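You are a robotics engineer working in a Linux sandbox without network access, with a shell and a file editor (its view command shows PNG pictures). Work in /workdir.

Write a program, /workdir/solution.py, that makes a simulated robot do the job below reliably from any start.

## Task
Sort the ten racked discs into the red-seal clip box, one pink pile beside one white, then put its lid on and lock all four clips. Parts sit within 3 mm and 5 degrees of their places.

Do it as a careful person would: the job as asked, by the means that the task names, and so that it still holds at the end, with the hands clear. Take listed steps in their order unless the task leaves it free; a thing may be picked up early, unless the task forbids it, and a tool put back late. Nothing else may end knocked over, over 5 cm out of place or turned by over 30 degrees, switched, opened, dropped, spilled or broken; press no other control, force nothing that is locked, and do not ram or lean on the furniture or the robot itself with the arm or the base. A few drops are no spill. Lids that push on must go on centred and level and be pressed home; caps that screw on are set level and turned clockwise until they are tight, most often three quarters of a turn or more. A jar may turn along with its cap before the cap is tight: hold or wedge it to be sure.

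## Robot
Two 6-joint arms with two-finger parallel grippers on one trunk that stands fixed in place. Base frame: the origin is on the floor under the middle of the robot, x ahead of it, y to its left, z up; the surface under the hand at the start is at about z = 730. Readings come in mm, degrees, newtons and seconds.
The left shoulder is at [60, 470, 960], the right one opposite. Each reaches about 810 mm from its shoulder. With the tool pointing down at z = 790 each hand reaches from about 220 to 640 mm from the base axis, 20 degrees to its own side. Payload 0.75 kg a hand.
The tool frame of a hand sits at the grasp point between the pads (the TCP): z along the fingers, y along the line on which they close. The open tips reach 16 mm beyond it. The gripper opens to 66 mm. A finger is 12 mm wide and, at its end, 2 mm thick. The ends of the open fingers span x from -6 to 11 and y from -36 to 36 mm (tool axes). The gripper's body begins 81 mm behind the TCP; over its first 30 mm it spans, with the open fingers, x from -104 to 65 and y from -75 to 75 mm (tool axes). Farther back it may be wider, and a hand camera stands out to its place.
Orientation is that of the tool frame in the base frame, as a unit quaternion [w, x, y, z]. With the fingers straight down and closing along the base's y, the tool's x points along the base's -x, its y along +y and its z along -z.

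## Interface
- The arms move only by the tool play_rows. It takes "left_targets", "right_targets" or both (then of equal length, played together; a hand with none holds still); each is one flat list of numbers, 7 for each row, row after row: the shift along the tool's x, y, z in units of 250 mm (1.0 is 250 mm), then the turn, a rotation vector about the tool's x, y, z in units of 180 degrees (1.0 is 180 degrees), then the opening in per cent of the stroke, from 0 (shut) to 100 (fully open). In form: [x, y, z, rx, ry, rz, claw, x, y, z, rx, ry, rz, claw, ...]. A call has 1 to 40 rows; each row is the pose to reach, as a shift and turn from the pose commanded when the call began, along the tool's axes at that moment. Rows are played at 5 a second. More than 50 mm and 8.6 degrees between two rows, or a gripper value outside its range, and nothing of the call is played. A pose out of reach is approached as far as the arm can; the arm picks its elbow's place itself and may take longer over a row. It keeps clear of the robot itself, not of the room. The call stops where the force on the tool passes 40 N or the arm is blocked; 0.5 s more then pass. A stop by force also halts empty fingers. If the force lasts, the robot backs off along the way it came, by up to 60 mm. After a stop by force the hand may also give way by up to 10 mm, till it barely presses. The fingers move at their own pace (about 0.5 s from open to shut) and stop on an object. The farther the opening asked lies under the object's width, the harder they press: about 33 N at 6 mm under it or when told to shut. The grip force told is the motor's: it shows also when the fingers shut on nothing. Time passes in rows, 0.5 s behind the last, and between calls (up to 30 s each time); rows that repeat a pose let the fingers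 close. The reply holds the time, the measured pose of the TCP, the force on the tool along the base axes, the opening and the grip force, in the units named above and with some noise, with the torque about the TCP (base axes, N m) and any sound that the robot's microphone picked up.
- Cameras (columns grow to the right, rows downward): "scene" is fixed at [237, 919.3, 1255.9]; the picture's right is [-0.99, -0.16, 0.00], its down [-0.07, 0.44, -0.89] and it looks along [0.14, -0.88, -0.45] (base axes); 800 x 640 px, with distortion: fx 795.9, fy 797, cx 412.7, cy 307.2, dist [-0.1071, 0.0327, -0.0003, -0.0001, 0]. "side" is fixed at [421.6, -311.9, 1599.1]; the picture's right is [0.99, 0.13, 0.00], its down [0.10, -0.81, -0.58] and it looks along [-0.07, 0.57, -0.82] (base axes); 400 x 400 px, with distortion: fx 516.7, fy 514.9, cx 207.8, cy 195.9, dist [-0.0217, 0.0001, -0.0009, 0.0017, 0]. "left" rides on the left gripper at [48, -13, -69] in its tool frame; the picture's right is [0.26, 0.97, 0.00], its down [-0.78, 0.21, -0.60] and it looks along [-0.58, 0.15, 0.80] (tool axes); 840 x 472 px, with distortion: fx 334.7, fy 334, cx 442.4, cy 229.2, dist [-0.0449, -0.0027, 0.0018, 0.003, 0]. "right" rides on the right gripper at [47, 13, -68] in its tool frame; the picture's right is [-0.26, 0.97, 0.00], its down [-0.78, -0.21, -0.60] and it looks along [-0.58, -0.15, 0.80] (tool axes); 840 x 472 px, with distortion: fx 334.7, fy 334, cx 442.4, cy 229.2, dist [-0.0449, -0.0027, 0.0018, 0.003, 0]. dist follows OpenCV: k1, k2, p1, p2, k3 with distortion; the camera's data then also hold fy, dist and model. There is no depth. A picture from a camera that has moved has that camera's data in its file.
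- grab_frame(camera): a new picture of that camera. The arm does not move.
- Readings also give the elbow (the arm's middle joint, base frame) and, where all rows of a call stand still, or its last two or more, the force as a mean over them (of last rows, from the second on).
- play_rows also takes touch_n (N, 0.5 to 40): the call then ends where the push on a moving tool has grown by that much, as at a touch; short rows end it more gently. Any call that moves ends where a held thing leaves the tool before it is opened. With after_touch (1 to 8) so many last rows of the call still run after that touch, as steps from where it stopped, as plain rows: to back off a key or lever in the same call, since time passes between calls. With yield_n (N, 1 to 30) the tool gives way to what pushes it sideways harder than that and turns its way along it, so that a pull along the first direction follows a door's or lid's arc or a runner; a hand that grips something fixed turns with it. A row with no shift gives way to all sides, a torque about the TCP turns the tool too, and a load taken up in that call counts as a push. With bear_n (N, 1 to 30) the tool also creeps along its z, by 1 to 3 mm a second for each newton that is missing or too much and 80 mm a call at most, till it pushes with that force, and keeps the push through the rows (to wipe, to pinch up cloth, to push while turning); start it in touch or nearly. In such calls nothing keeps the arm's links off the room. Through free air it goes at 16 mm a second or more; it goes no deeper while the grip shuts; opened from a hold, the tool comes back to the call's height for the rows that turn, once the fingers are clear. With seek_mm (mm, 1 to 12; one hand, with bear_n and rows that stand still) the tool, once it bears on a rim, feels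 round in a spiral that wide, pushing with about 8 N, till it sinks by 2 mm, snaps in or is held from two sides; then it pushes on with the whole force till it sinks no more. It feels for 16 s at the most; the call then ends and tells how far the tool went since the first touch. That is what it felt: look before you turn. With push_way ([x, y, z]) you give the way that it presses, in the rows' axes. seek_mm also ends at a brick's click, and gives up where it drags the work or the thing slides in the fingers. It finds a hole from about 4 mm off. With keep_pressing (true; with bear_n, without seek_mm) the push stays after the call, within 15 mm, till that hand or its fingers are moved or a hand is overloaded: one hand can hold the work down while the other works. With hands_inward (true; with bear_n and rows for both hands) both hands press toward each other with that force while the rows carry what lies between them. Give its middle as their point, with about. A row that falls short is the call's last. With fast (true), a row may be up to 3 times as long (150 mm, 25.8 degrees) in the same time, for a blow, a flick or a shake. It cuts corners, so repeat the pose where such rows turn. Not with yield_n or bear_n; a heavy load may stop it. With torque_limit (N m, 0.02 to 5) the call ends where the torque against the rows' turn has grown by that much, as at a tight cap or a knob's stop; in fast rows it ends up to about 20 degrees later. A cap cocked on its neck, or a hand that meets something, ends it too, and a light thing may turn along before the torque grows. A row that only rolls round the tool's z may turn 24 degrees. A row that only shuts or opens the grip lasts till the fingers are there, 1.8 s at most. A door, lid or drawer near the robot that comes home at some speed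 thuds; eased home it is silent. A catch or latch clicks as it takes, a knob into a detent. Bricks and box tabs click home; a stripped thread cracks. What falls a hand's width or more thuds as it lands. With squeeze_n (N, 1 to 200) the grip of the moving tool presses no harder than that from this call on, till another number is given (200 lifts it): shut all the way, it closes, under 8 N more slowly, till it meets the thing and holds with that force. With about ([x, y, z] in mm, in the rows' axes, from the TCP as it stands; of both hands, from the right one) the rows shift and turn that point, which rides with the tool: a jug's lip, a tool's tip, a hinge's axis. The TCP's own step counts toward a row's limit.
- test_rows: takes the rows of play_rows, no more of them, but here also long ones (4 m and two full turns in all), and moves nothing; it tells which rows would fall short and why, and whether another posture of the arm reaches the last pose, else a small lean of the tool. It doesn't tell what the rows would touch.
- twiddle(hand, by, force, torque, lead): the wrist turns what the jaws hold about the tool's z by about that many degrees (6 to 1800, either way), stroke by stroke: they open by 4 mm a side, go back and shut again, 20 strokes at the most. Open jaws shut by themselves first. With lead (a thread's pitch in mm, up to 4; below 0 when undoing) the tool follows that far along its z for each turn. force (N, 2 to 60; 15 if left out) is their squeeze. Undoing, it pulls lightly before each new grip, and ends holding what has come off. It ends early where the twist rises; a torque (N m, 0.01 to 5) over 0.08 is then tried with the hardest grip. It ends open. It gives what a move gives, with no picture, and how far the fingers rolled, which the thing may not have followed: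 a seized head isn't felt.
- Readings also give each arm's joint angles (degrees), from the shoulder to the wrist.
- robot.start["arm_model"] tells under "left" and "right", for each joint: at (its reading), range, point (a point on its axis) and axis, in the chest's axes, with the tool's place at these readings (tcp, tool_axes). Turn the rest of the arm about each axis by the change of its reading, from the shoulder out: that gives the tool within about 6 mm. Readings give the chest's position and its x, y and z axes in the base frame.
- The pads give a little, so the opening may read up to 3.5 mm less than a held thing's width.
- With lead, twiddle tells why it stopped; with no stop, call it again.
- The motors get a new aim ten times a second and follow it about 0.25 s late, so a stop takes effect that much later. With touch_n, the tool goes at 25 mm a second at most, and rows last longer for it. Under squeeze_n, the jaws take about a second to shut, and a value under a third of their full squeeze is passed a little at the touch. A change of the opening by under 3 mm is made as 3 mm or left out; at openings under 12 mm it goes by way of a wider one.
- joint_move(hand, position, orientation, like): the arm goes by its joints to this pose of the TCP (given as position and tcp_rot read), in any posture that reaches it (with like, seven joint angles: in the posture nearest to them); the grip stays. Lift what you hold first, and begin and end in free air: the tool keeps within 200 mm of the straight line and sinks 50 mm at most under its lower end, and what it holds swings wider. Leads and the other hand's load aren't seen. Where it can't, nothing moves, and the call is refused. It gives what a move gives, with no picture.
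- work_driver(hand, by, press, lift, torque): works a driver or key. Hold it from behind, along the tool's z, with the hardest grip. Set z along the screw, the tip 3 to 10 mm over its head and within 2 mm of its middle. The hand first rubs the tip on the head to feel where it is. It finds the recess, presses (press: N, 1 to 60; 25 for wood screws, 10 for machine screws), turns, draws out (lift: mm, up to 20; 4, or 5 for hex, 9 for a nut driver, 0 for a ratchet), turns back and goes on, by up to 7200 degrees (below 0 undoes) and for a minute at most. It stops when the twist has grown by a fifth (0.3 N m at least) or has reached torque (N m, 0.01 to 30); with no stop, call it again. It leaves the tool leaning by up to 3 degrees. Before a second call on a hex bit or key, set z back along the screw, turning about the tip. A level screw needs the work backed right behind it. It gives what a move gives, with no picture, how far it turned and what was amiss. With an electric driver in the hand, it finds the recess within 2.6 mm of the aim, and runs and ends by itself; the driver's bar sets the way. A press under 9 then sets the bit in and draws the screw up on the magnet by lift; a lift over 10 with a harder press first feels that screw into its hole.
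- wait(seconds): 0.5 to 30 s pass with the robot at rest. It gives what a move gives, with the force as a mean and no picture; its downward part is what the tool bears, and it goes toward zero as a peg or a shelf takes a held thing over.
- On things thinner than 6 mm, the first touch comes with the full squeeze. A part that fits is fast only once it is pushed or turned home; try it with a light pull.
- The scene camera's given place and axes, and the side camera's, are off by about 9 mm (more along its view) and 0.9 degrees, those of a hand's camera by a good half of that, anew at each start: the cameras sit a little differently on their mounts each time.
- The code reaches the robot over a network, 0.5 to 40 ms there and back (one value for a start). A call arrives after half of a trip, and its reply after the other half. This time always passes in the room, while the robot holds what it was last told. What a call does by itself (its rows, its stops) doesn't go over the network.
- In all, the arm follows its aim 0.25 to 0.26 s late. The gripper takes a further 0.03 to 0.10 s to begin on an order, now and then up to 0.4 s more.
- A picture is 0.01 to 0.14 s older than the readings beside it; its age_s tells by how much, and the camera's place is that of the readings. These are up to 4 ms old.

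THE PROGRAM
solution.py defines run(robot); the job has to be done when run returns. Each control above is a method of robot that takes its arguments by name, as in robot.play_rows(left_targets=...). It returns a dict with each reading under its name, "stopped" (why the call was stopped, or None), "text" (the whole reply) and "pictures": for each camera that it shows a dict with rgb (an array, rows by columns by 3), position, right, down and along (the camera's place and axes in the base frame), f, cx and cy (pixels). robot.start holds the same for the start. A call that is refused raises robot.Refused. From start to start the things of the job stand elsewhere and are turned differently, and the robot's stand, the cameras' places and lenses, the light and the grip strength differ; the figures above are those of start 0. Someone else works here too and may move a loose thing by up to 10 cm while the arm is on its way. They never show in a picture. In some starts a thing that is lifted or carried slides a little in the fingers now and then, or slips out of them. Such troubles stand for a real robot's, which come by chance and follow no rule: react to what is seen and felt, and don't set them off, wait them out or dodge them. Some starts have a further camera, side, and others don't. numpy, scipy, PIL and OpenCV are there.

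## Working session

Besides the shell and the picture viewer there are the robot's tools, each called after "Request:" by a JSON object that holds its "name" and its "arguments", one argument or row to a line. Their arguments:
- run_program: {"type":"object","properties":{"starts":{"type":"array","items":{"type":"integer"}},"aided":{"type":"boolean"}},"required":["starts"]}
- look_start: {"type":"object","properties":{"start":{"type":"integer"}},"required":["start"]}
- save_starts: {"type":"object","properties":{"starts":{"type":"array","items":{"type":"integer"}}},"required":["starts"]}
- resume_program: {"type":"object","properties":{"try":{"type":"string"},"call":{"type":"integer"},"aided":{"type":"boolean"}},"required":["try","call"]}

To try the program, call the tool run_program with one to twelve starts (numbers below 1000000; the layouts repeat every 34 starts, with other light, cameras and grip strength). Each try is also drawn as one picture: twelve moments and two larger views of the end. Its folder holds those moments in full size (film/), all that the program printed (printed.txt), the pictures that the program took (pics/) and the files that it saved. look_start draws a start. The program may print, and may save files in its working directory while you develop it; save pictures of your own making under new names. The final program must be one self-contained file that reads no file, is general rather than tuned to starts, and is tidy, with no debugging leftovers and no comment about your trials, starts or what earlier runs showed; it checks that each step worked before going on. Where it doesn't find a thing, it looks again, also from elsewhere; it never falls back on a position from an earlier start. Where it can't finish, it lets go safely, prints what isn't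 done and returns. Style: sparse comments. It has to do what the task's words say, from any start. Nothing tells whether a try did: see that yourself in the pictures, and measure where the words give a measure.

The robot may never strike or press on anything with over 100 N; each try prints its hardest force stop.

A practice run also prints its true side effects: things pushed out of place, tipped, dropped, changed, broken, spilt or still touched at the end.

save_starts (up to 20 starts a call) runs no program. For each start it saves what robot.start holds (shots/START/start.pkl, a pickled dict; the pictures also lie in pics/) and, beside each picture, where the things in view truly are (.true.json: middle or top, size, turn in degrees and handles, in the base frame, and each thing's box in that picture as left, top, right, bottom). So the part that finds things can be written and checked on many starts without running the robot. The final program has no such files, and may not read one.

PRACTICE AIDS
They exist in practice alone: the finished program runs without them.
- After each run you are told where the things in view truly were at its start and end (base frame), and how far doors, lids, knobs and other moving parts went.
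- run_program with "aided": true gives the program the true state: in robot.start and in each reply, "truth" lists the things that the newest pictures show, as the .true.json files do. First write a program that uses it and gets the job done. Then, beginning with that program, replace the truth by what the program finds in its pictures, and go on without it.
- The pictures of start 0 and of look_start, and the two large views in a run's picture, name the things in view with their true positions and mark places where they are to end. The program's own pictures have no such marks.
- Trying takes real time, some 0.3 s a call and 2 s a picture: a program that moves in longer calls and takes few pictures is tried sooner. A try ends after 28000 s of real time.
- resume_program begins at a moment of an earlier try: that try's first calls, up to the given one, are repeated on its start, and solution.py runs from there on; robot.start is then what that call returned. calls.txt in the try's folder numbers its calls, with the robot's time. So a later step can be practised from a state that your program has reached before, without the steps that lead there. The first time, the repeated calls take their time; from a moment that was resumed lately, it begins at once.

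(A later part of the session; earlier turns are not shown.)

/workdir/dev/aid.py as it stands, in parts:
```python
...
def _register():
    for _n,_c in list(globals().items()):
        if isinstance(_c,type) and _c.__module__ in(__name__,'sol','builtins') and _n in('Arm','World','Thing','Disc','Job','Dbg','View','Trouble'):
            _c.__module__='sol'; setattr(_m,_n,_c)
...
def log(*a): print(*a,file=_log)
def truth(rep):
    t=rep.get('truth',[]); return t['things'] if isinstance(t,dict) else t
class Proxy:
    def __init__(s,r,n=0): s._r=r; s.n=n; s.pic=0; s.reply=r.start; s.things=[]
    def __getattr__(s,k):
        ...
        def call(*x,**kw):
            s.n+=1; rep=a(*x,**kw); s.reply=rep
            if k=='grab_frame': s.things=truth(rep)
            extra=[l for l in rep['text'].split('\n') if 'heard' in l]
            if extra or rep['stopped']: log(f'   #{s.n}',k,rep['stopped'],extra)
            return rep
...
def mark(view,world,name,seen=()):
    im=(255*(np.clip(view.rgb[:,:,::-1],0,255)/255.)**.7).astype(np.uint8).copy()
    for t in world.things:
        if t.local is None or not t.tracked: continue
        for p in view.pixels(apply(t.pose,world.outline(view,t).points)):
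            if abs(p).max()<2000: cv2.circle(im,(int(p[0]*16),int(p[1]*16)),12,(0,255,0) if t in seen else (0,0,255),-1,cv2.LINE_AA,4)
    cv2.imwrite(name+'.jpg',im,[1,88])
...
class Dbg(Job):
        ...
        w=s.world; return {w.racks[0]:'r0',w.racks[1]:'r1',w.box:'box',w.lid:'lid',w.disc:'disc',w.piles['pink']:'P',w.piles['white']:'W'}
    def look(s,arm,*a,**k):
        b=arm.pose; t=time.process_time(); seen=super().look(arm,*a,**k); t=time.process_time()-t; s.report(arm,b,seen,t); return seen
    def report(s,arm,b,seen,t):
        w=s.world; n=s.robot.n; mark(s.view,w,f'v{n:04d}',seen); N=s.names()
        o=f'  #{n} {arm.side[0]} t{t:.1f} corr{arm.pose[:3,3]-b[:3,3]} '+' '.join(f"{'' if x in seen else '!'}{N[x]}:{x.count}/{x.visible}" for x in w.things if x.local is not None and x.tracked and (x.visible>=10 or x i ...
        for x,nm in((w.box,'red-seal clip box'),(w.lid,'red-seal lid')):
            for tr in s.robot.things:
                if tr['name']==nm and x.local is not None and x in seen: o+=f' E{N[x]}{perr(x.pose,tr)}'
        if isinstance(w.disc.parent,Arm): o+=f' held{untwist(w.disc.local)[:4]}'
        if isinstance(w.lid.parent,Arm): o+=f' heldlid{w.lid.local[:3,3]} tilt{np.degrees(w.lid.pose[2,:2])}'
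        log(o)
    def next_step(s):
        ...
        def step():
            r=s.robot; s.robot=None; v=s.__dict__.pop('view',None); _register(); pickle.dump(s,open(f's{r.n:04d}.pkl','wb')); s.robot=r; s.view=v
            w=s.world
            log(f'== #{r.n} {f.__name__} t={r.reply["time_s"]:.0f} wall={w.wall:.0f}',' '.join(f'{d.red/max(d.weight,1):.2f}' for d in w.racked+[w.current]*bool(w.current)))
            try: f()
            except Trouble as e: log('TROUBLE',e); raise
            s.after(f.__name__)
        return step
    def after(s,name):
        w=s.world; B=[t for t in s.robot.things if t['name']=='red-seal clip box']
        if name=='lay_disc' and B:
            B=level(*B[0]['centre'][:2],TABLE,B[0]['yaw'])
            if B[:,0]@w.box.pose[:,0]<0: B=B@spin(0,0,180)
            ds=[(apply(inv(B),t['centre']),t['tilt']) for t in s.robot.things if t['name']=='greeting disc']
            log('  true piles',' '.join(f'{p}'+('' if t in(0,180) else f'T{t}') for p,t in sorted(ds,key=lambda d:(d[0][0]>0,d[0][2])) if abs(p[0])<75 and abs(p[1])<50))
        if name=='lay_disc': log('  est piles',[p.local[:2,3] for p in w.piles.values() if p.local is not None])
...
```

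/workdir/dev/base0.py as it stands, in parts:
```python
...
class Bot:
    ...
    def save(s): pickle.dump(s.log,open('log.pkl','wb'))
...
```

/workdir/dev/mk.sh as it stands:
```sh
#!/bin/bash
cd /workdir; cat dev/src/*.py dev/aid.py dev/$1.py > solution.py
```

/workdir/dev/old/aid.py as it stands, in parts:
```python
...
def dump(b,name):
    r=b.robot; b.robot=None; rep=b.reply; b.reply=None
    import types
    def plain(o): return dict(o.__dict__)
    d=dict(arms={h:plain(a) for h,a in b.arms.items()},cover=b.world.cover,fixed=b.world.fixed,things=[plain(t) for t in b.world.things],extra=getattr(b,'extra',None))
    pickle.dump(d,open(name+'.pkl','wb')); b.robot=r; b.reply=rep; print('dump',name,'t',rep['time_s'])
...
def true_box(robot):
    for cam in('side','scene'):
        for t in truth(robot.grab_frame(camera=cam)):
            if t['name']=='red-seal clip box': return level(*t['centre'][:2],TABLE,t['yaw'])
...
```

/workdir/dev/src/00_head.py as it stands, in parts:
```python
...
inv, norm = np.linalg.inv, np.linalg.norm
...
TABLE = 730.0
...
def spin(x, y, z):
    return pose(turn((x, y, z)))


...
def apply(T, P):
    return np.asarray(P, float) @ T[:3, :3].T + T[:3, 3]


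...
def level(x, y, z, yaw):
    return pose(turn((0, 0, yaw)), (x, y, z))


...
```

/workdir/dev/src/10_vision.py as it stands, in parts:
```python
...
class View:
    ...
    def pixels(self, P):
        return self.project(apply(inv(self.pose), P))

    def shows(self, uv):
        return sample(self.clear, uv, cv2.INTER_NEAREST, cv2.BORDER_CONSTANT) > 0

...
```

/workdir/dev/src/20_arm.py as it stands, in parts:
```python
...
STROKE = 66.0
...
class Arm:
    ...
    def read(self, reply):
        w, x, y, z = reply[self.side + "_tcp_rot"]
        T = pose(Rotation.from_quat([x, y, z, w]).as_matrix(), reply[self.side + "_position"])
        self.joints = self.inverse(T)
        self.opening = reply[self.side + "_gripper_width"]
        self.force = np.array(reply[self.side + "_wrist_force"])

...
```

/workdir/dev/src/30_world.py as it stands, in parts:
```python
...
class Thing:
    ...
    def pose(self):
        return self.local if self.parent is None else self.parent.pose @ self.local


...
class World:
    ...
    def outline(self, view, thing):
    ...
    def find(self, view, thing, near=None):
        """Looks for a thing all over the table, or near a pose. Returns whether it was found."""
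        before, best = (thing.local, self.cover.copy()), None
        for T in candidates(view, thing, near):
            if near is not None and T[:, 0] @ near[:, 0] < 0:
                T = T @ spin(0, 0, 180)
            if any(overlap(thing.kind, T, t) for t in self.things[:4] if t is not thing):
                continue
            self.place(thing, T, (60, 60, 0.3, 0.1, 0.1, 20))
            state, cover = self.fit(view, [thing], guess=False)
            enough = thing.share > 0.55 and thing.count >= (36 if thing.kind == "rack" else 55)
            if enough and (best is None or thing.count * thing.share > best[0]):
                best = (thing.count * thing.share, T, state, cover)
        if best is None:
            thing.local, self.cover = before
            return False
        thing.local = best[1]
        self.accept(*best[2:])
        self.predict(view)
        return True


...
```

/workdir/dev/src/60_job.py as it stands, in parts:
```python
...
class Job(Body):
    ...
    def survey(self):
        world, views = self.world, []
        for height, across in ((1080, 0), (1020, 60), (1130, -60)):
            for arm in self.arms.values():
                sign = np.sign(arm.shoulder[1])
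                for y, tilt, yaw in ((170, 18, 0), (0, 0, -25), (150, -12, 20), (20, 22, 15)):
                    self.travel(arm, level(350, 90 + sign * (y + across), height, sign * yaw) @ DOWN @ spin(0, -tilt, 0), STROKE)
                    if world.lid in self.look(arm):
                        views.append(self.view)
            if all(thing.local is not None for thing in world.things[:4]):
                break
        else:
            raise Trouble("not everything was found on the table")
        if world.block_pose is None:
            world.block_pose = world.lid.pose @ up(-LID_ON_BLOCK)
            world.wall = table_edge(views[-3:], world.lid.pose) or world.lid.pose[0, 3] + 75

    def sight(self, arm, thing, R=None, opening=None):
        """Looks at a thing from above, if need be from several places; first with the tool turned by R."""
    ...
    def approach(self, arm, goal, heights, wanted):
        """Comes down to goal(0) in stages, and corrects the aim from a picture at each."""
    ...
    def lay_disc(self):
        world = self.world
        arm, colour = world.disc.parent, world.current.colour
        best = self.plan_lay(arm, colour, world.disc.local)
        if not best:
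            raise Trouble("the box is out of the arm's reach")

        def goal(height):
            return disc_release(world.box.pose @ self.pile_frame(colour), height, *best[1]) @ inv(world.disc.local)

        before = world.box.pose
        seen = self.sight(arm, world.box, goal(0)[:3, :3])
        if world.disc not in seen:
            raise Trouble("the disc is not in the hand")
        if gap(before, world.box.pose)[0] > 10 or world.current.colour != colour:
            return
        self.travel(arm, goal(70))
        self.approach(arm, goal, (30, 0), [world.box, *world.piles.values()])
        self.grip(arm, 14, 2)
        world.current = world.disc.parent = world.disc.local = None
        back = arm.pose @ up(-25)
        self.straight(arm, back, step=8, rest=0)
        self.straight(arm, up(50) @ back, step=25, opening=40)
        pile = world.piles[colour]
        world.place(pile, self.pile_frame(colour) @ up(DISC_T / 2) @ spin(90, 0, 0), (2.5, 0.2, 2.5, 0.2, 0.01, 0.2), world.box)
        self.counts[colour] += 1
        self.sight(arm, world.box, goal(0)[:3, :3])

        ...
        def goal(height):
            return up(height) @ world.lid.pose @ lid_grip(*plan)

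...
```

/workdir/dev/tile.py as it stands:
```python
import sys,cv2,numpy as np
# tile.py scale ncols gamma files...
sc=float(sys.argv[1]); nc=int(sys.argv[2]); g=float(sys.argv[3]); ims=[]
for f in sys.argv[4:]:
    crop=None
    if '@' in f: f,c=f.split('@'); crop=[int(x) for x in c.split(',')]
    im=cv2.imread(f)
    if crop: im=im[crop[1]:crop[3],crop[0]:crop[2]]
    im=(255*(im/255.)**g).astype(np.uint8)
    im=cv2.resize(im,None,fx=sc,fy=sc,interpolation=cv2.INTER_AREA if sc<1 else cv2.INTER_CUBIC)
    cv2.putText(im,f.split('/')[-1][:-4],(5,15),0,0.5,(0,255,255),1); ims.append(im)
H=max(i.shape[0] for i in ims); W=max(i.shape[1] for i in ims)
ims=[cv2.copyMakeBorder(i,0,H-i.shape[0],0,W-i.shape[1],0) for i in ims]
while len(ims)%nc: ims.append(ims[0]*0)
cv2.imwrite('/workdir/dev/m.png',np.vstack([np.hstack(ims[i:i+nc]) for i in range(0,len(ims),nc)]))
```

Request:
{"name": "run_program", "arguments": {
  "starts": [9],
  "aided": true
}}

```text
start 9: the program ran to its end; ended at 18 s after 16 calls; force stops 0; side effects: none; picture: runs/013_start9/film.png
truly, at the start (base frame, mm): red-seal clip box middle [338.0, 102.0, 760.0], turned -42.0 degrees; greeting disc middle [340.0, 297.0, 775.0], turned -67.0 degrees; greeting disc middle [373.0, 311.0, 775.0], turned -67.0 degrees; greeting disc middle [406.0, 325.0, 775.0], turned -67.0 degrees; greeting disc middle [439.0, 339.0, 775.0], turned -67.0 degrees; greeting disc middle [473.0, 353.0, 775.0], turned -67.0 degrees; greeting disc middle [228.0, -94.0, 775.0], turned -99.0 degrees; greeting disc middle [263.0, -100.0, 775.0], turned -99.0 degrees; greeting disc middle [299.0, -106.0, 775.0], turned -99.0 degrees; greeting disc middle [334.0, -112.0, 775.0], turned -99.0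 degrees; greeting disc middle [370.0, -118.0, 775.0], turned -99.0 degrees; red-seal lid middle [493.0, 10.0, 776.0], turned -111.0 degrees; red lid four-dot clip middle [433.0, 33.0, 780.0], turned to 0.0 degrees (shut 90.0, open 0.0); red lid one-dot clip middle [460.0, -76.0, 780.0], turned to 0.0 degrees (shut 90.0, open 0.0); disc rack middle [299.0, -106.0, 744.0], turned -99.0 degrees; lid block middle [493.0, 10.0, 752.0], turned -111.0 degrees
truly, at the end (base frame, mm): red-seal clip box middle [338.0, 102.0, 760.0], turned -42.0 degrees; greeting disc middle [340.0, 297.0, 775.0], turned -67.0 degrees; greeting disc middle [373.0, 311.0, 775.0], turned -67.0 degrees; greeting disc middle [406.0, 325.0, 775.0], turned -67.0 degrees; greeting disc middle [439.0, 339.0, 775.0], turned -67.0 degrees; greeting disc middle [473.0, 353.0, 775.0], turned -67.0 degrees; greeting disc middle [228.0, -94.0, 775.0], turned -99.0 degrees; greeting disc middle [263.0, -100.0, 775.0], turned -99.0 degrees; greeting disc middle [299.0, -106.0, 775.0], turned -99.0 degrees; greeting disc middle [334.0, -112.0, 775.0], turned -99.0 degrees; greeting disc middle [370.0, -118.0, 775.0], turned -99.0 degrees; red-seal lid middle [493.0, 10.0, 776.0], turned -111.0 degrees; disc rack middle [406.0, 325.0, 744.0], turned -67.0 degrees; red lid one-dot clip middle [460.0, -76.0, 780.0], turned to 0.0 degrees (shut 90.0, open 0.0); red lid three-dot clip middle [526.0, 96.0, 780.0], turned to 0.0 degrees (shut 90.0, open 0.0); disc rack middle [299.0, -106.0, 744.0], turned -99.0 degrees
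truly, parts that move: red lid four-dot clip turns from 90 (shut) to 0 (open) degrees: 0 at the start, 0 to 0 on the way, 0 at the end; red lid one-dot clip turns from 90 (shut) to 0 (open) degrees: 0 at the start, 0 to 0 on the way, 0 at the end; red lid three-dot clip turns from 90 (shut) to 0 (open) degrees: 0 at the start, 0 to 0 on the way, 0 at the end
Traceback (most recent call last):
  File "solution.py", line 1484, in guarded
    try: f()
         ~^^
  File "solution.py", line 1152, in work
    self.next_step()()
    ~~~~~~~~~~~~~~~~^^
  File "solution.py", line 1468, in step
    log(f'== #{r.n} {f.__name__} t={r.reply["time_s"]:.0f} wall={w.wall:.0f}',' '.join(f'{d.red/max(d.weight,1):.2f}' for d in w.racked+[w.current]*bool(w.current)))
                                    ~~~~~~~^^^^^^^^^^
KeyError: 'time_s'
```

```bash
cd /workdir; sed -i 's/rep=a(\*x,\*\*kw); s.reply=rep/rep=a(*x,**kw); s.reply=rep; s.t=rep.get("time_s",s.t)/; s/s.pic=0;/s.t=0;/; s/t={r.reply\["time_s"\]:.0f}/t={r.t:.0f}/' dev/aid.py; dev/mk.sh full; cat runs/013_start9/calls.txt | head -20
```

```text
1 0.8 s joint_move
2 3.4 s play_rows
3 5.1 s play_rows
4 5.2 s grab_frame
5 6.7 s play_rows
6 6.8 s grab_frame
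7 8.3 s play_rows
8 8.4 s grab_frame
9 9.5 s joint_move
10 12.4 s play_rows
11 14.2 s play_rows
12 14.2 s grab_frame
13 16.6 s play_rows
14 16.6 s grab_frame
15 18.2 s play_rows
16 18.3 s grab_frame
```

Request:
{"name": "run_program", "arguments": {
  "starts": [9],
  "aided": true
}}

```text
start 9: the program ran to its end; ended at 96 s after 66 calls; force stops 0; side effects: none; picture: runs/014_start9/film.png
truly, at the start (base frame, mm): red-seal clip box middle [338.0, 102.0, 760.0], turned -42.0 degrees; greeting disc middle [340.0, 297.0, 775.0], turned -67.0 degrees; greeting disc middle [373.0, 311.0, 775.0], turned -67.0 degrees; greeting disc middle [406.0, 325.0, 775.0], turned -67.0 degrees; greeting disc middle [439.0, 339.0, 775.0], turned -67.0 degrees; greeting disc middle [473.0, 353.0, 775.0], turned -67.0 degrees; greeting disc middle [228.0, -94.0, 775.0], turned -99.0 degrees; greeting disc middle [263.0, -100.0, 775.0], turned -99.0 degrees; greeting disc middle [299.0, -106.0, 775.0], turned -99.0 degrees; greeting disc middle [334.0, -112.0, 775.0], turned -99.0 degrees; greeting disc middle [370.0, -118.0, 775.0], turned -99.0 degrees; red-seal lid middle [493.0, 10.0, 776.0], turned -111.0 degrees; red lid four-dot clip middle [433.0, 33.0, 780.0], turned to 0.0 degrees (shut 90.0, open 0.0); red lid one-dot clip middle [460.0, -76.0, 780.0], turned to 0.0 degrees (shut 90.0, open 0.0); disc rack middle [299.0, -106.0, 744.0], turned -99.0 degrees; lid block middle [493.0, 10.0, 752.0], turned -111.0 degrees
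truly, at the end (base frame, mm): red-seal clip box middle [336.0, 104.0, 760.0], turned -42.0 degrees; greeting disc middle [340.0, 297.0, 775.0], turned -67.0 degrees; greeting disc middle [373.0, 311.0, 775.0], turned -67.0 degrees; greeting disc middle [406.0, 325.0, 775.0], turned -67.0 degrees; greeting disc middle [439.0, 339.0, 775.0], turned -67.0 degrees; greeting disc middle [473.0, 353.0, 775.0], turned -67.0 degrees; greeting disc middle [228.0, -94.0, 775.0], turned -99.0 degrees; greeting disc middle [264.0, -100.0, 775.0], turned -99.0 degrees; greeting disc middle [299.0, -106.0, 775.0], turned -99.0 degrees; greeting disc middle [309.0, 120.0, 733.0], turned -148.0 degrees; greeting disc middle [370.0, -118.0, 775.0], turned -99.0 degrees; red-seal lid middle [493.0, 10.0, 776.0], turned -111.0 degrees; red lid four-dot clip middle [433.0, 33.0, 780.0], turned to 0.0 degrees (shut 90.0, open 0.0); red lid three-dot clip middle [526.0, 96.0, 780.0], turned to 0.0 degrees (shut 90.0, open 0.0); lid block middle [493.0, 10.0, 752.0], turned -111.0 degrees; disc rack middle [300.0, -106.0, 744.0], turned -99.0 degrees
truly, parts that move: red lid four-dot clip turns from 90 (shut) to 0 (open) degrees: 0 at the start, 0 to 0 on the way, 0 at the end; red lid one-dot clip turns from 90 (shut) to 0 (open) degrees: 0 at the start, 0 to 0 on the way, 0 at the end; red lid three-dot clip turns from 90 (shut) to 0 (open) degrees: 0 at the start, 0 to 0 on the way, 0 at the end
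Trying again: the box was lost from sight
ld.box, goal(0)[:3, :3])
                               ~~~~^^^
  File "solution.py", line 1312, in goal
    return disc_release(world.box.pose @ self.pile_frame(colour), height, *best[1]) @ inv(world.disc.local)
                                                                                      ~~~^^^^^^^^^^^^^^^^^^
    _assert_stacked_square(a)
    ~~~~~~~~~~~~~~~~~~~~~~^^^
    raise LinAlgError('%d-dimensional array given. Array must be '
            'at least two-dimensional' % a.ndim)
numpy.linalg.LinAlgError: 0-dimensional array given. Array must be at least two-dimensional
```

```bash
cd /workdir; cut -c1-230 runs/014_start9/log.txt | head -90
```

```text
== #16 survey t=19 wall=530 0.00 0.00 0.00 0.00 0.00 0.00 0.00 0.00 0.00 0.00
  #19 l t2.1 corr[-10.2  -6.7  -0.5] lid:38/160 Elid[-25.2 -19.2  -4.4]
  #21 l t1.5 corr[-0.4  1.5 -0.3] r0:24/47 r1:28/47 box:28/147 lid:104/125 Ebox[-10.1  -6.6  -1.9] Elid[-13.  -11.8  -2. ]
  #23 l t0.1 corr[ 0.6 -0.3 -0.4] box:65/84 lid:121/146 Ebox[-9.7 -8.  -1.3] Elid[-11.5 -11.7  -1.6]
  #25 l t0.1 corr[0.  0.6 0.3] lid:54/69 Elid[-11.5 -11.2  -1.4]
  #28 r t0.3 corr[-4.9  8.9  4.2] !r1:6/26 lid:95/123 Elid[-0.4 -1.7 -0.1]
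  #30 r t0.1 corr[ 6.1  0.8 -1.4] r0:22/36 !r1:15/40 box:103/132 lid:114/157 Ebox[1.8 0.1 0.5] Elid[3.1 1.4 0.4]
  #32 r t0.3 corr[ 0.2 -0.7 -2. ] r0:62/93 !r1:33/74 box:63/76 lid:55/70 Ebox[2.9 0.6 0.7] Elid[4.5 2.4 0.6]
  #34 r t0.3 corr[-0.3 -0.3 -0.6] !r0:9/19 r1:28/83 lid:122/159 Elid[4.3 2.4 0.6]
== #34 pick_disc t=52 wall=601 0.20 0.20 0.02 0.00 0.03 0.00 0.00 0.00 0.00 0.00
  #36 r t0.3 corr[ 1.3 -0.5 -0. ] r0:31/40 !box:23/126 !lid:11/19
  #39 r t0.2 corr[-0.2 -0.5 -0.1] !r0:13/16 !box:17/29 disc:25/38
  #41 r t0.3 corr[ 0.1 -0.7 -0.4] !r0:7/14 !box:10/51 disc:23/38
== #45 lay_disc t=68 wall=601 0.20 0.02 0.19 0.03 0.00 0.00 0.00 0.00 0.00 0.18
  #47 r t0.1 corr[ 1.1 -0.7 -0.6] box:51/92 lid:21/28 disc:22/31 Ebox[2.6 1.4 0.6] Elid[4.  3.1 0.5] held[ 1.7 -0.4 41.2  0.7]
  #50 r t0.1 corr[-0.  -0.2 -0.4] !box:16/41 disc:29/31 held[ 1.7 -0.4 41.3  0.7]
TROUBLE the box was lost from sight
== #51 lay_disc t=78 wall=601 0.20 0.02 0.19 0.03 0.00 0.00 0.00 0.00 0.00 0.18
  #53 r t0.1 corr[-0.3 -0.5 -0.2] box:55/98 lid:34/48 disc:27/31 Ebox[2.5 1.4 0.6] Elid[3.9 2.9 0.6] held[ 1.7 -0.4 41.2  0.8]
  #56 r t0.1 corr[ 0.  -0.6 -1. ] box:24/45 disc:28/31 Ebox[2.6 1.6 0.6] held[ 1.7 -0.4 41.3  0.8]
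  #60 r t0.1 corr[ 0.2 -0.8 -0.6] box:20/37 disc:25/31 Ebox[3.4 0.7 0.5] held[ 1.7 -0.4 41.3  0.8]
Traceback (most recent call last):
ValueError: not enough values to unpack (expected 2, got 0)

During handling of the above exception, another exception occurred:

Traceback (most recent call last):
  File "solution.py", line 1484, in guarded
    try: f()
         ~^^
  File "solution.py", line 1152, in work
    self.next_step()()
    ~~~~~~~~~~~~~~~~^^
  File "solution.py", line 1469, in step
    try: f()
         ~^^
  File "solution.py", line 1330, in lay_disc
    self.sight(arm, world.box, goal(0)[:3, :3])
                               ~~~~^^^
  File "solution.py", line 1312, in goal
    return disc_release(world.box.pose @ self.pile_frame(colour), height, *best[1]) @ inv(world.disc.local)
                                                                                      ~~~^^^^^^^^^^^^^^^^^^
numpy.linalg.LinAlgError: 0-dimensional array given. Array must be at least two-dimensional
```

```bash
cd /workdir; R=runs/014_start9; python dev/tile.py 0.75 3 1 $R/v0019.jpg $R/v0021.jpg $R/v0023.jpg $R/v0030.jpg $R/v0032.jpg $R/v0034.jpg $R/v0036.jpg $R/v0039.jpg $R/v0047.jpg $R/v0050.jpg $R/v0056.jpg $R/v0060.jpg
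```

```text
(no output)
```

View /workdir/dev/m.png

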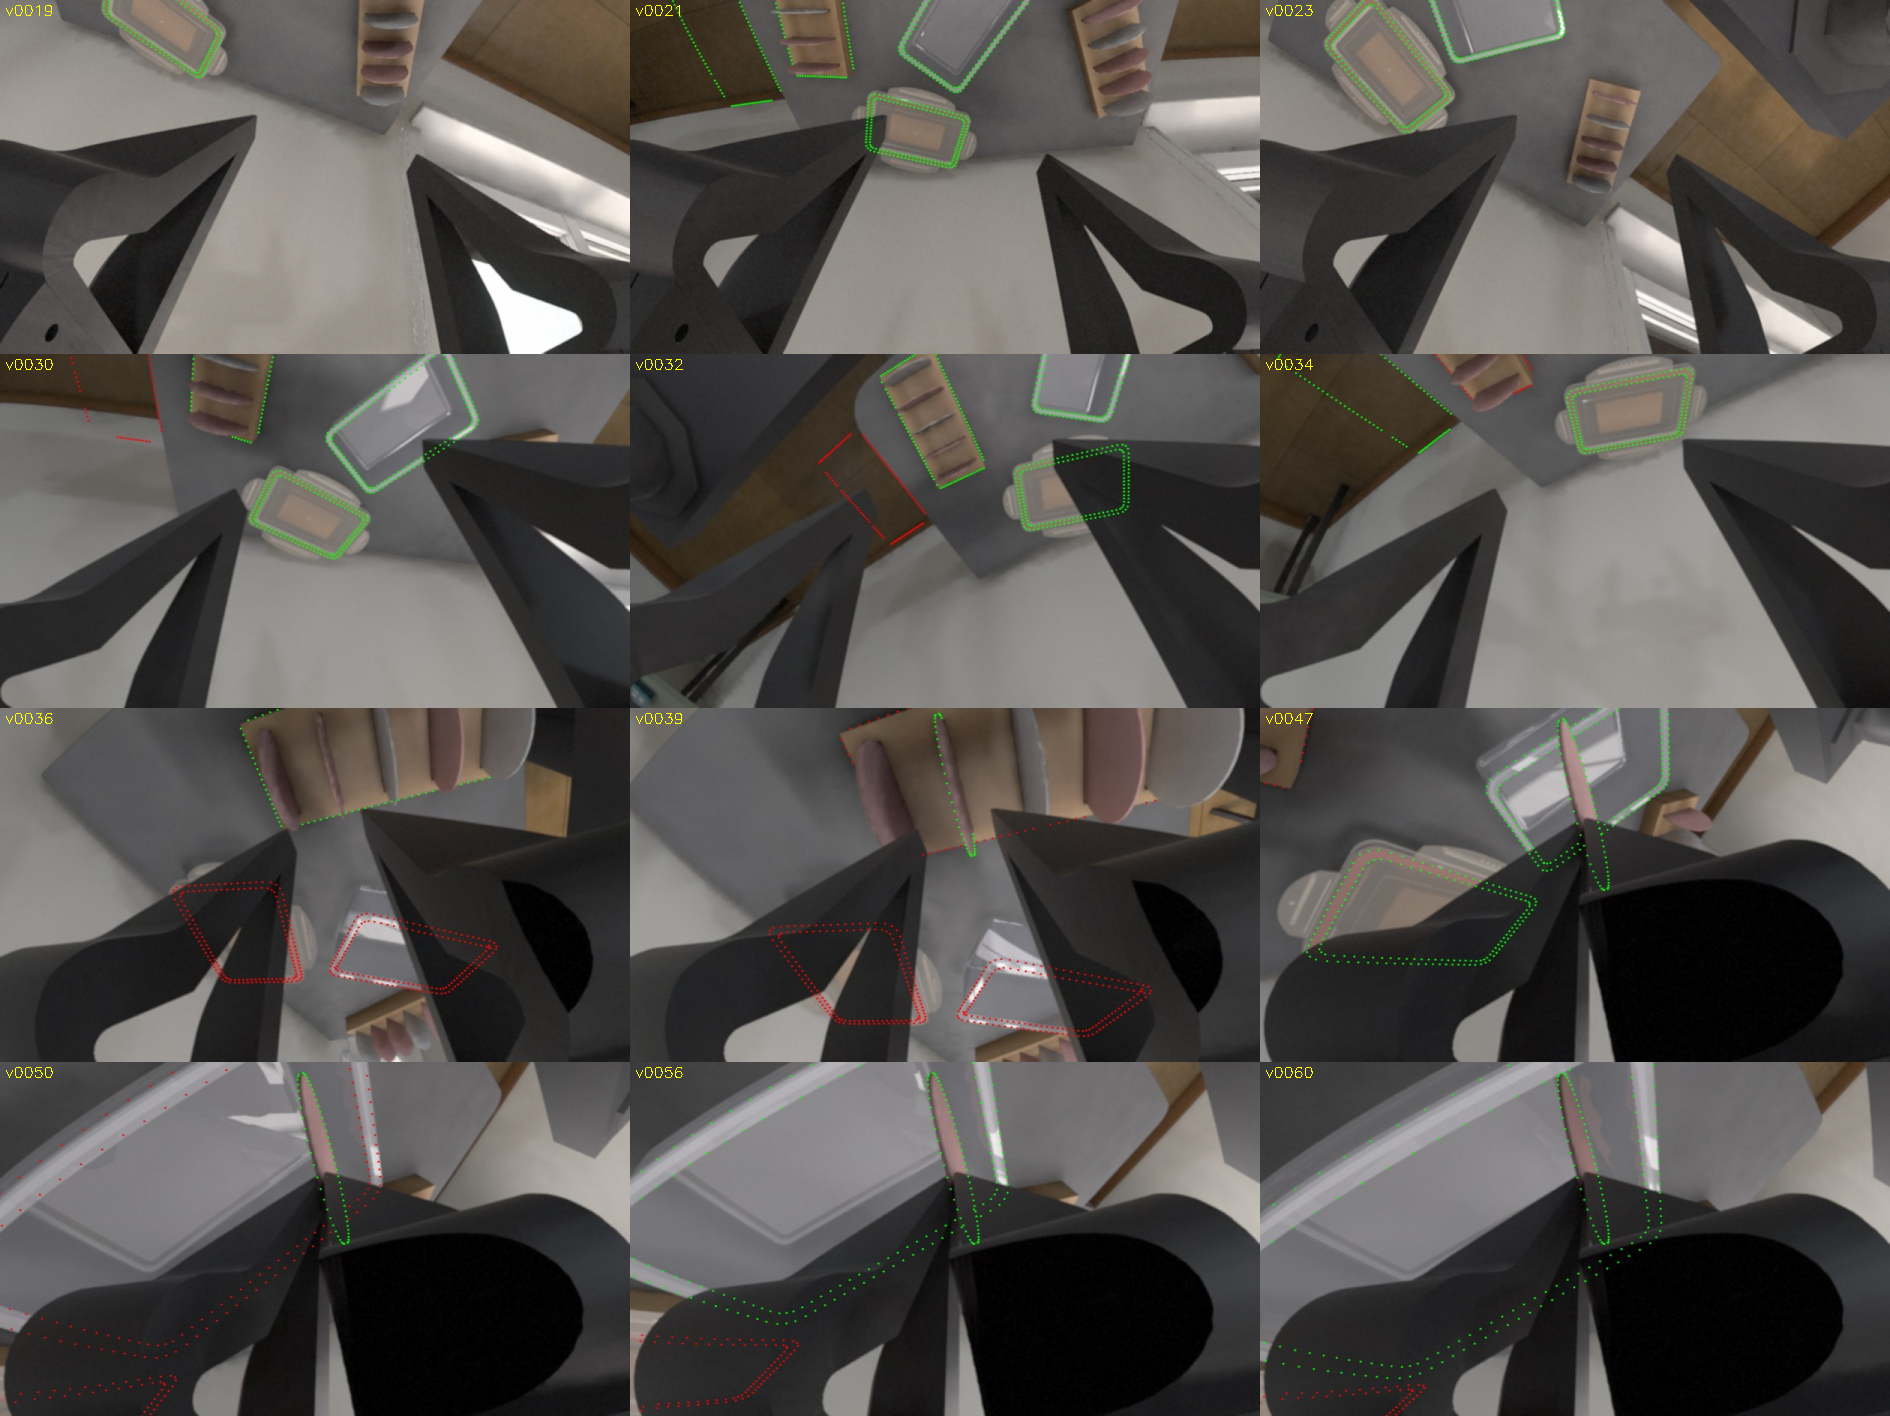

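```bash
cd /workdir; R=runs/014_start9; ls $R/pics | tr '\n' ' ' | cut -c1-900; python dev/tile.py 1.1 2 0.7 $R/pics/*018_right.png $R/pics/*019_right.png $R/v0056.jpg $R/v0053.jpg 2>&1 | tail -1
```

```text
000_left.json 000_left.png 000_right.json 000_right.png 000_scene.json 000_scene.png 000_side.json 000_side.png 005_left.json 005_left.png 007_left.json 007_left.png 009_left.json 009_left.png 014_right.json 014_right.png 016_right.json 016_right.png 019_right.json 019_right.png 023_left.json 023_left.png 025_left.json 025_left.png 028_left.json 028_left.png 030_left.json 030_left.png 034_right.json 034_right.png 037_right.json 037_right.png 039_right.json 039_right.png 042_right.json 042_right.png 045_right.json 045_right.png 048_right.json 048_right.png 050_right.json 050_right.png 058_right.json 058_right.png 061_right.json 061_right.png 065_right.json 065_right.png 069_right.json 069_right.png 073_right.json 073_right.png 
TypeError: unsupported operand type(s) for /: 'NoneType' and 'float'
```

```bash
cd /workdir; R=runs/014_start9; python dev/tile.py 1.1 2 0.8 $R/pics/065_right.png $R/pics/069_right.png $R/v0053.jpg $R/v0056.jpg 2>&1 | tail -1; cat $R/pics/073_right.json | head -c 1200
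```

```text
{"position": [258.3, 62.6, 853.4], "right": [-0.4865, 0.7712, 0.4108], "down": [0.727, 0.0964, 0.6799], "along": [0.4846, 0.6294, -0.6075], "f": 334.7, "cx": 442.4, "cy": 229.2, "fy": 334.0, "dist": [-0.0449, -0.0027, 0.0018, 0.003, 0], "model": "radial", "age_s": 0.015}
```

View /workdir/dev/m.png

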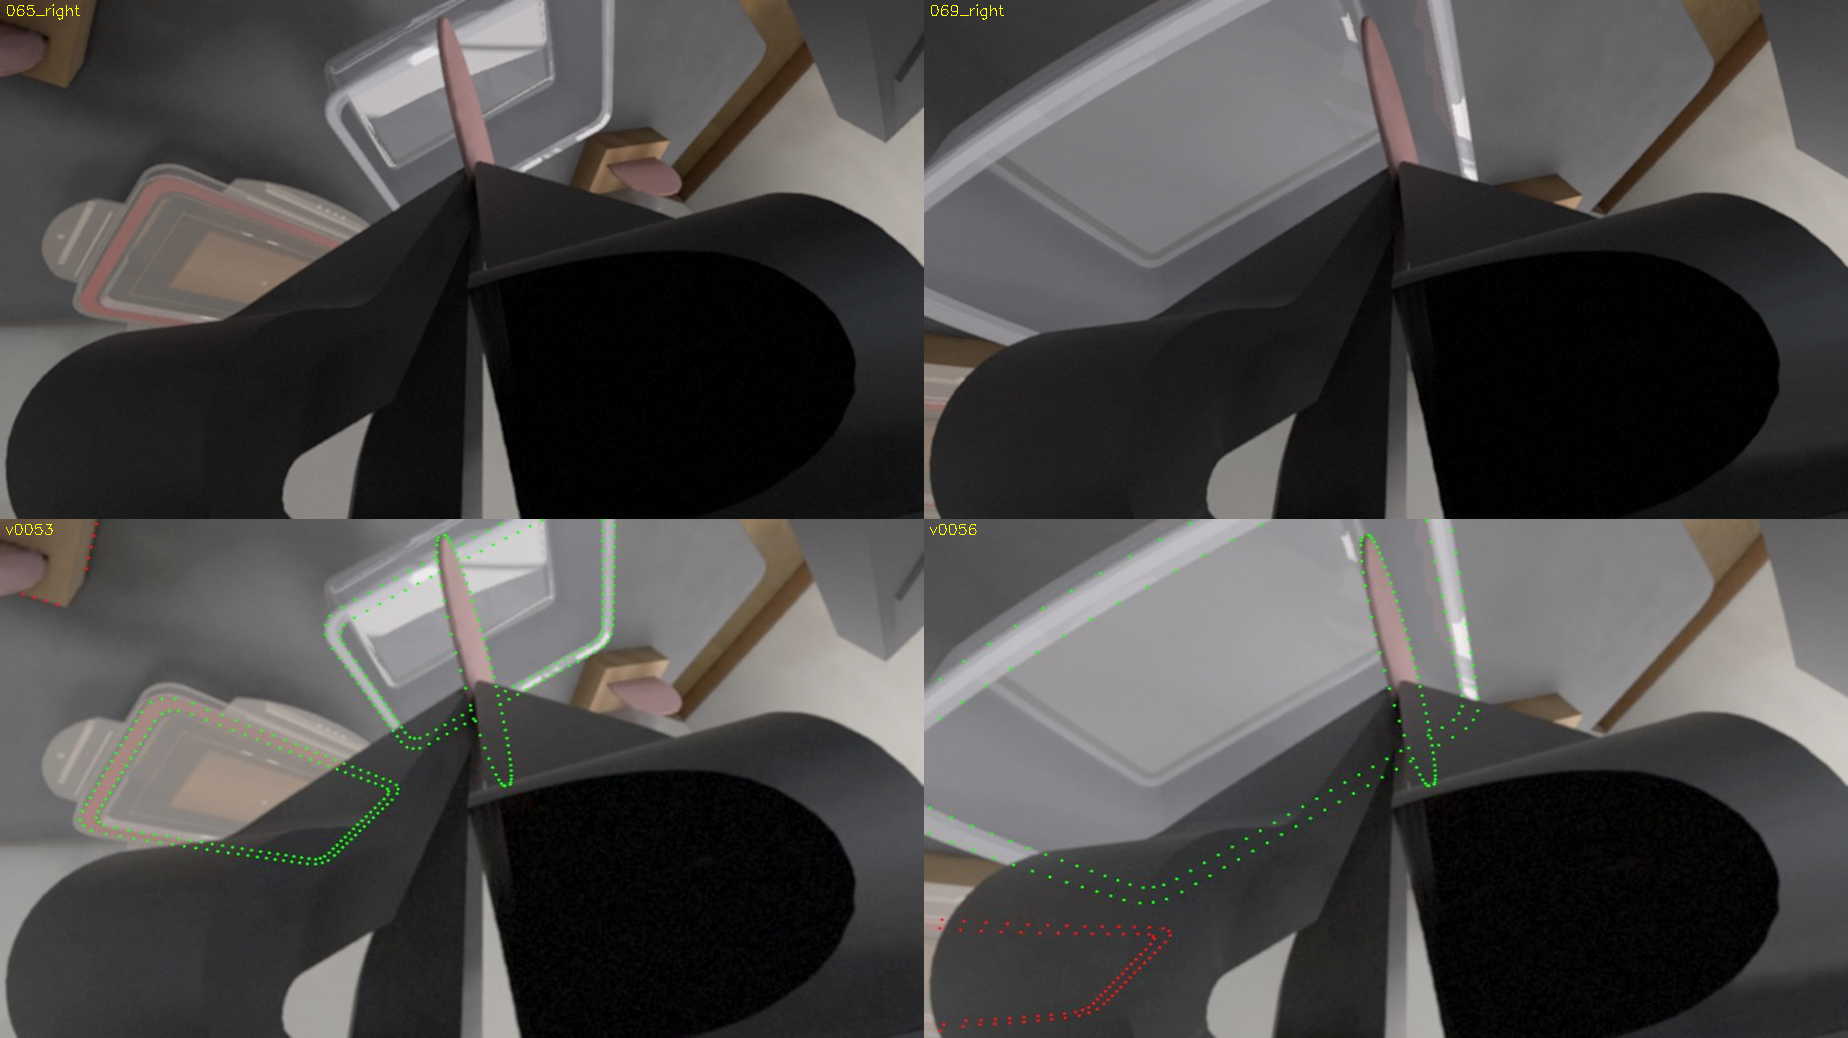

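```bash
cd /workdir; df -h . | tail -1; python - <<'EOF'
p='/workdir/dev/aid.py'
s=open(p).read()
s=s.replace("if k=='grab_frame': s.things=truth(rep)","if k=='grab_frame': s.things=truth(rep); s.pic+=1")
s=s.replace("s.t=0;","s.t=0; s.pic=0;")
s=s.replace("""        for p in view.pixels(apply(t.pose,world.outline(view,t).points)):
            if abs(p).max()<2000:""","""        uv=view.pixels(apply(t.pose,world.outline(view,t).points))
        for p in uv[view.shows(uv)] if len(uv) else ():
            if abs(p).max()<2000:""")
s=s.replace("""    def look(s,arm,*a,**k):
""","""    def save(s,name):
        r=s.robot; s.robot=None; v=s.__dict__.pop('view',None); s.pic=r.pic; s.truth=r.things; _register(); pickle.dump(s,open(name+'.pkl','wb')); s.robot=r; s.view=v
    def look(s,arm,*a,**k):
        s.save(f'l{s.robot.n+1:04d}')
""")
s=s.replace("""            r=s.robot; s.robot=None; v=s.__dict__.pop('view',None); _register(); pickle.dump(s,open(f's{r.n:04d}.pkl','wb')); s.robot=r; s.view=v
""","""            r=s.robot; s.save(f's{r.n:04d}')
""")
s=s.replace("""        if isinstance(w.lid.parent,Arm)""","""        B=s.true_box()
        if isinstance(w.disc.parent,Arm) and B is not None and norm(w.disc.pose[:2,3]-B[:2,3])<100:
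            e=(inv(w.box.pose)@w.disc.pose)[:3,3]; ds=[apply(inv(B),t['centre']) for t in s.robot.things if t['name']=='greeting disc']
            if ds: o+=f' inbox{e} err{e-min(ds,key=lambda d:norm(d-e))}'
        if isinstance(w.lid.parent,Arm)""")
s=s.replace("""    def after(s,name):
        w=s.world; B=[t for t in s.robot.things if t['name']=='red-seal clip box']
        if name=='lay_disc' and B:
            B=level(*B[0]['centre'][:2],TABLE,B[0]['yaw'])
            if B[:,0]@w.box.pose[:,0]<0: B=B@spin(0,0,180)
""","""    def true_box(s):
        B=[t for t in s.robot.things if t['name']=='red-seal clip box']
        if not B or s.world.box.local is None: return None
        B=level(*B[0]['centre'][:2],TABLE,B[0]['yaw'])
        return B@spin(0,0,180) if B[:,0]@s.world.box.pose[:,0]<0 else B
    def plan_lay(s,arm,colour,held):
        b=super().plan_lay(arm,colour,held)
        if s.world.disc.parent is arm: log('  plan',colour,b)
        return b
    def after(s,name):
        w=s.world; B=s.true_box()
        if name=='lay_disc' and B is not None:
""")
open(p,'w').write(s)

p='/workdir/dev/src/60_job.py'
s=open(p).read()
s=s.replace("((170, 18, 0), (0, 0, -25), (150, -12, 20), (20, 22, 15))","((170, -6, 0), (20, 3, -20), (0, -16, 15), (190, -18, -15))")
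s=s.replace("level(350, 90","level(330, 90").replace("((1080, 0), (1020, 60), (1130, -60))","((1100, 0), (1040, 60), (1140, -60))")
s=s.replace("""        self.approach(arm, goal, (30, 0), [world.box, *world.piles.values()])
""","""        self.approach(arm, goal, (30, 0), [world.disc])
        R = arm.pose[:3, :3]
""").replace("""        self.counts[colour] += 1
        self.sight(arm, world.box, goal(0)[:3, :3])""","""        self.counts[colour] += 1
        self.sight(arm, world.box, R, STROKE)""")
open(p,'w').write(s)
p='/workdir/dev/src/30_world.py'
s=open(p).read()
s=s.replace("""enough = thing.share > 0.55 and thing.count >= (36 if thing.kind == "rack" else 55)""","""enough = thing.share > 0.55 and thing.count >= (48 if thing.kind == "rack" else 60)""")
s=s.replace("""        before, best = (thing.local, self.cover.copy()), None""","""        before, best = (thing.local, self.cover.copy(), thing.count, thing.visible), None""")
s=s.replace("thing.local, self.cover = before","thing.local, self.cover, thing.count, thing.visible = before")
open(p,'w').write(s)
EOF
dev/mk.sh full
```

```text
/dev/vda        252G  2.1G   80G   3% /
```

Request:
{"name": "run_program", "arguments": {
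  "starts": [9],
  "aided": true
}}

```text
start 9: the program ran to its end; ended at 147 s after 102 calls; force stops 0; side effects: greeting pink is still touched; picture: runs/015_start9/film.png
truly, at the start (base frame, mm): red-seal clip box middle [338.0, 102.0, 760.0], turned -42.0 degrees; greeting disc middle [340.0, 297.0, 775.0], turned -67.0 degrees; greeting disc middle [373.0, 311.0, 775.0], turned -67.0 degrees; greeting disc middle [406.0, 325.0, 775.0], turned -67.0 degrees; greeting disc middle [439.0, 339.0, 775.0], turned -67.0 degrees; greeting disc middle [473.0, 353.0, 775.0], turned -67.0 degrees; greeting disc middle [228.0, -94.0, 775.0], turned -99.0 degrees; greeting disc middle [263.0, -100.0, 775.0], turned -99.0 degrees; greeting disc middle [299.0, -106.0, 775.0], turned -99.0 degrees; greeting disc middle [334.0, -112.0, 775.0], turned -99.0 degrees; greeting disc middle [370.0, -118.0, 775.0], turned -99.0 degrees; red-seal lid middle [493.0, 10.0, 776.0], turned -111.0 degrees; red lid four-dot clip middle [433.0, 33.0, 780.0], turned to 0.0 degrees (shut 90.0, open 0.0); red lid one-dot clip middle [460.0, -76.0, 780.0], turned to 0.0 degrees (shut 90.0, open 0.0); disc rack middle [299.0, -106.0, 744.0], turned -99.0 degrees; lid block middle [493.0, 10.0, 752.0], turned -111.0 degrees
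truly, at the end (base frame, mm): red-seal clip box middle [336.0, 104.0, 760.0], turned -42.0 degrees; greeting disc middle [312.0, 124.0, 733.0], turned -124.0 degrees; greeting disc middle [372.0, 311.0, 775.0], turned -66.0 degrees; greeting disc middle [255.0, 470.0, 1038.0], turned 0.0 degrees; greeting disc middle [438.0, 339.0, 775.0], turned -66.0 degrees; greeting disc middle [471.0, 353.0, 775.0], turned -67.0 degrees; greeting disc middle [228.0, -94.0, 775.0], turned -99.0 degrees; greeting disc middle [263.0, -100.0, 775.0], turned -99.0 degrees; greeting disc middle [299.0, -106.0, 775.0], turned -99.0 degrees; greeting disc middle [334.0, -112.0, 775.0], turned -99.0 degrees; greeting disc middle [370.0, -118.0, 775.0], turned -99.0 degrees; red-seal lid middle [493.0, 10.0, 776.0], turned -111.0 degrees; disc rack middle [405.0, 325.0, 744.0], turned -66.0 degrees; disc rack middle [299.0, -106.0, 744.0], turned -99.0 degrees
truly, parts that move: red lid four-dot clip turns from 90 (shut) to 0 (open) degrees: 0 at the start, 0 to 0 on the way, 0 at the end; red lid one-dot clip turns from 90 (shut) to 0 (open) degrees: 0 at the start, 0 to 0 on the way, 0 at the end; red lid three-dot clip turns from 90 (shut) to 0 (open) degrees: 0 at the start, 0 to 0 on the way, 0 at the end
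Trying again: the disc is not in the hand
Trying again: the disc is not in the hand
Trying again: the disc is not in the hand
Trying again: the disc is not in the hand
Trying again: the disc is not in the hand
Trying again: the disc is not in the hand
Trying again: the disc is not in the hand
Trying again: the disc is not in the hand
Trying again: the disc is not in the hand
Trying again: the disc is not in the hand
Trying again: the disc is not in the hand
Trying again: the disc is not in the hand
```

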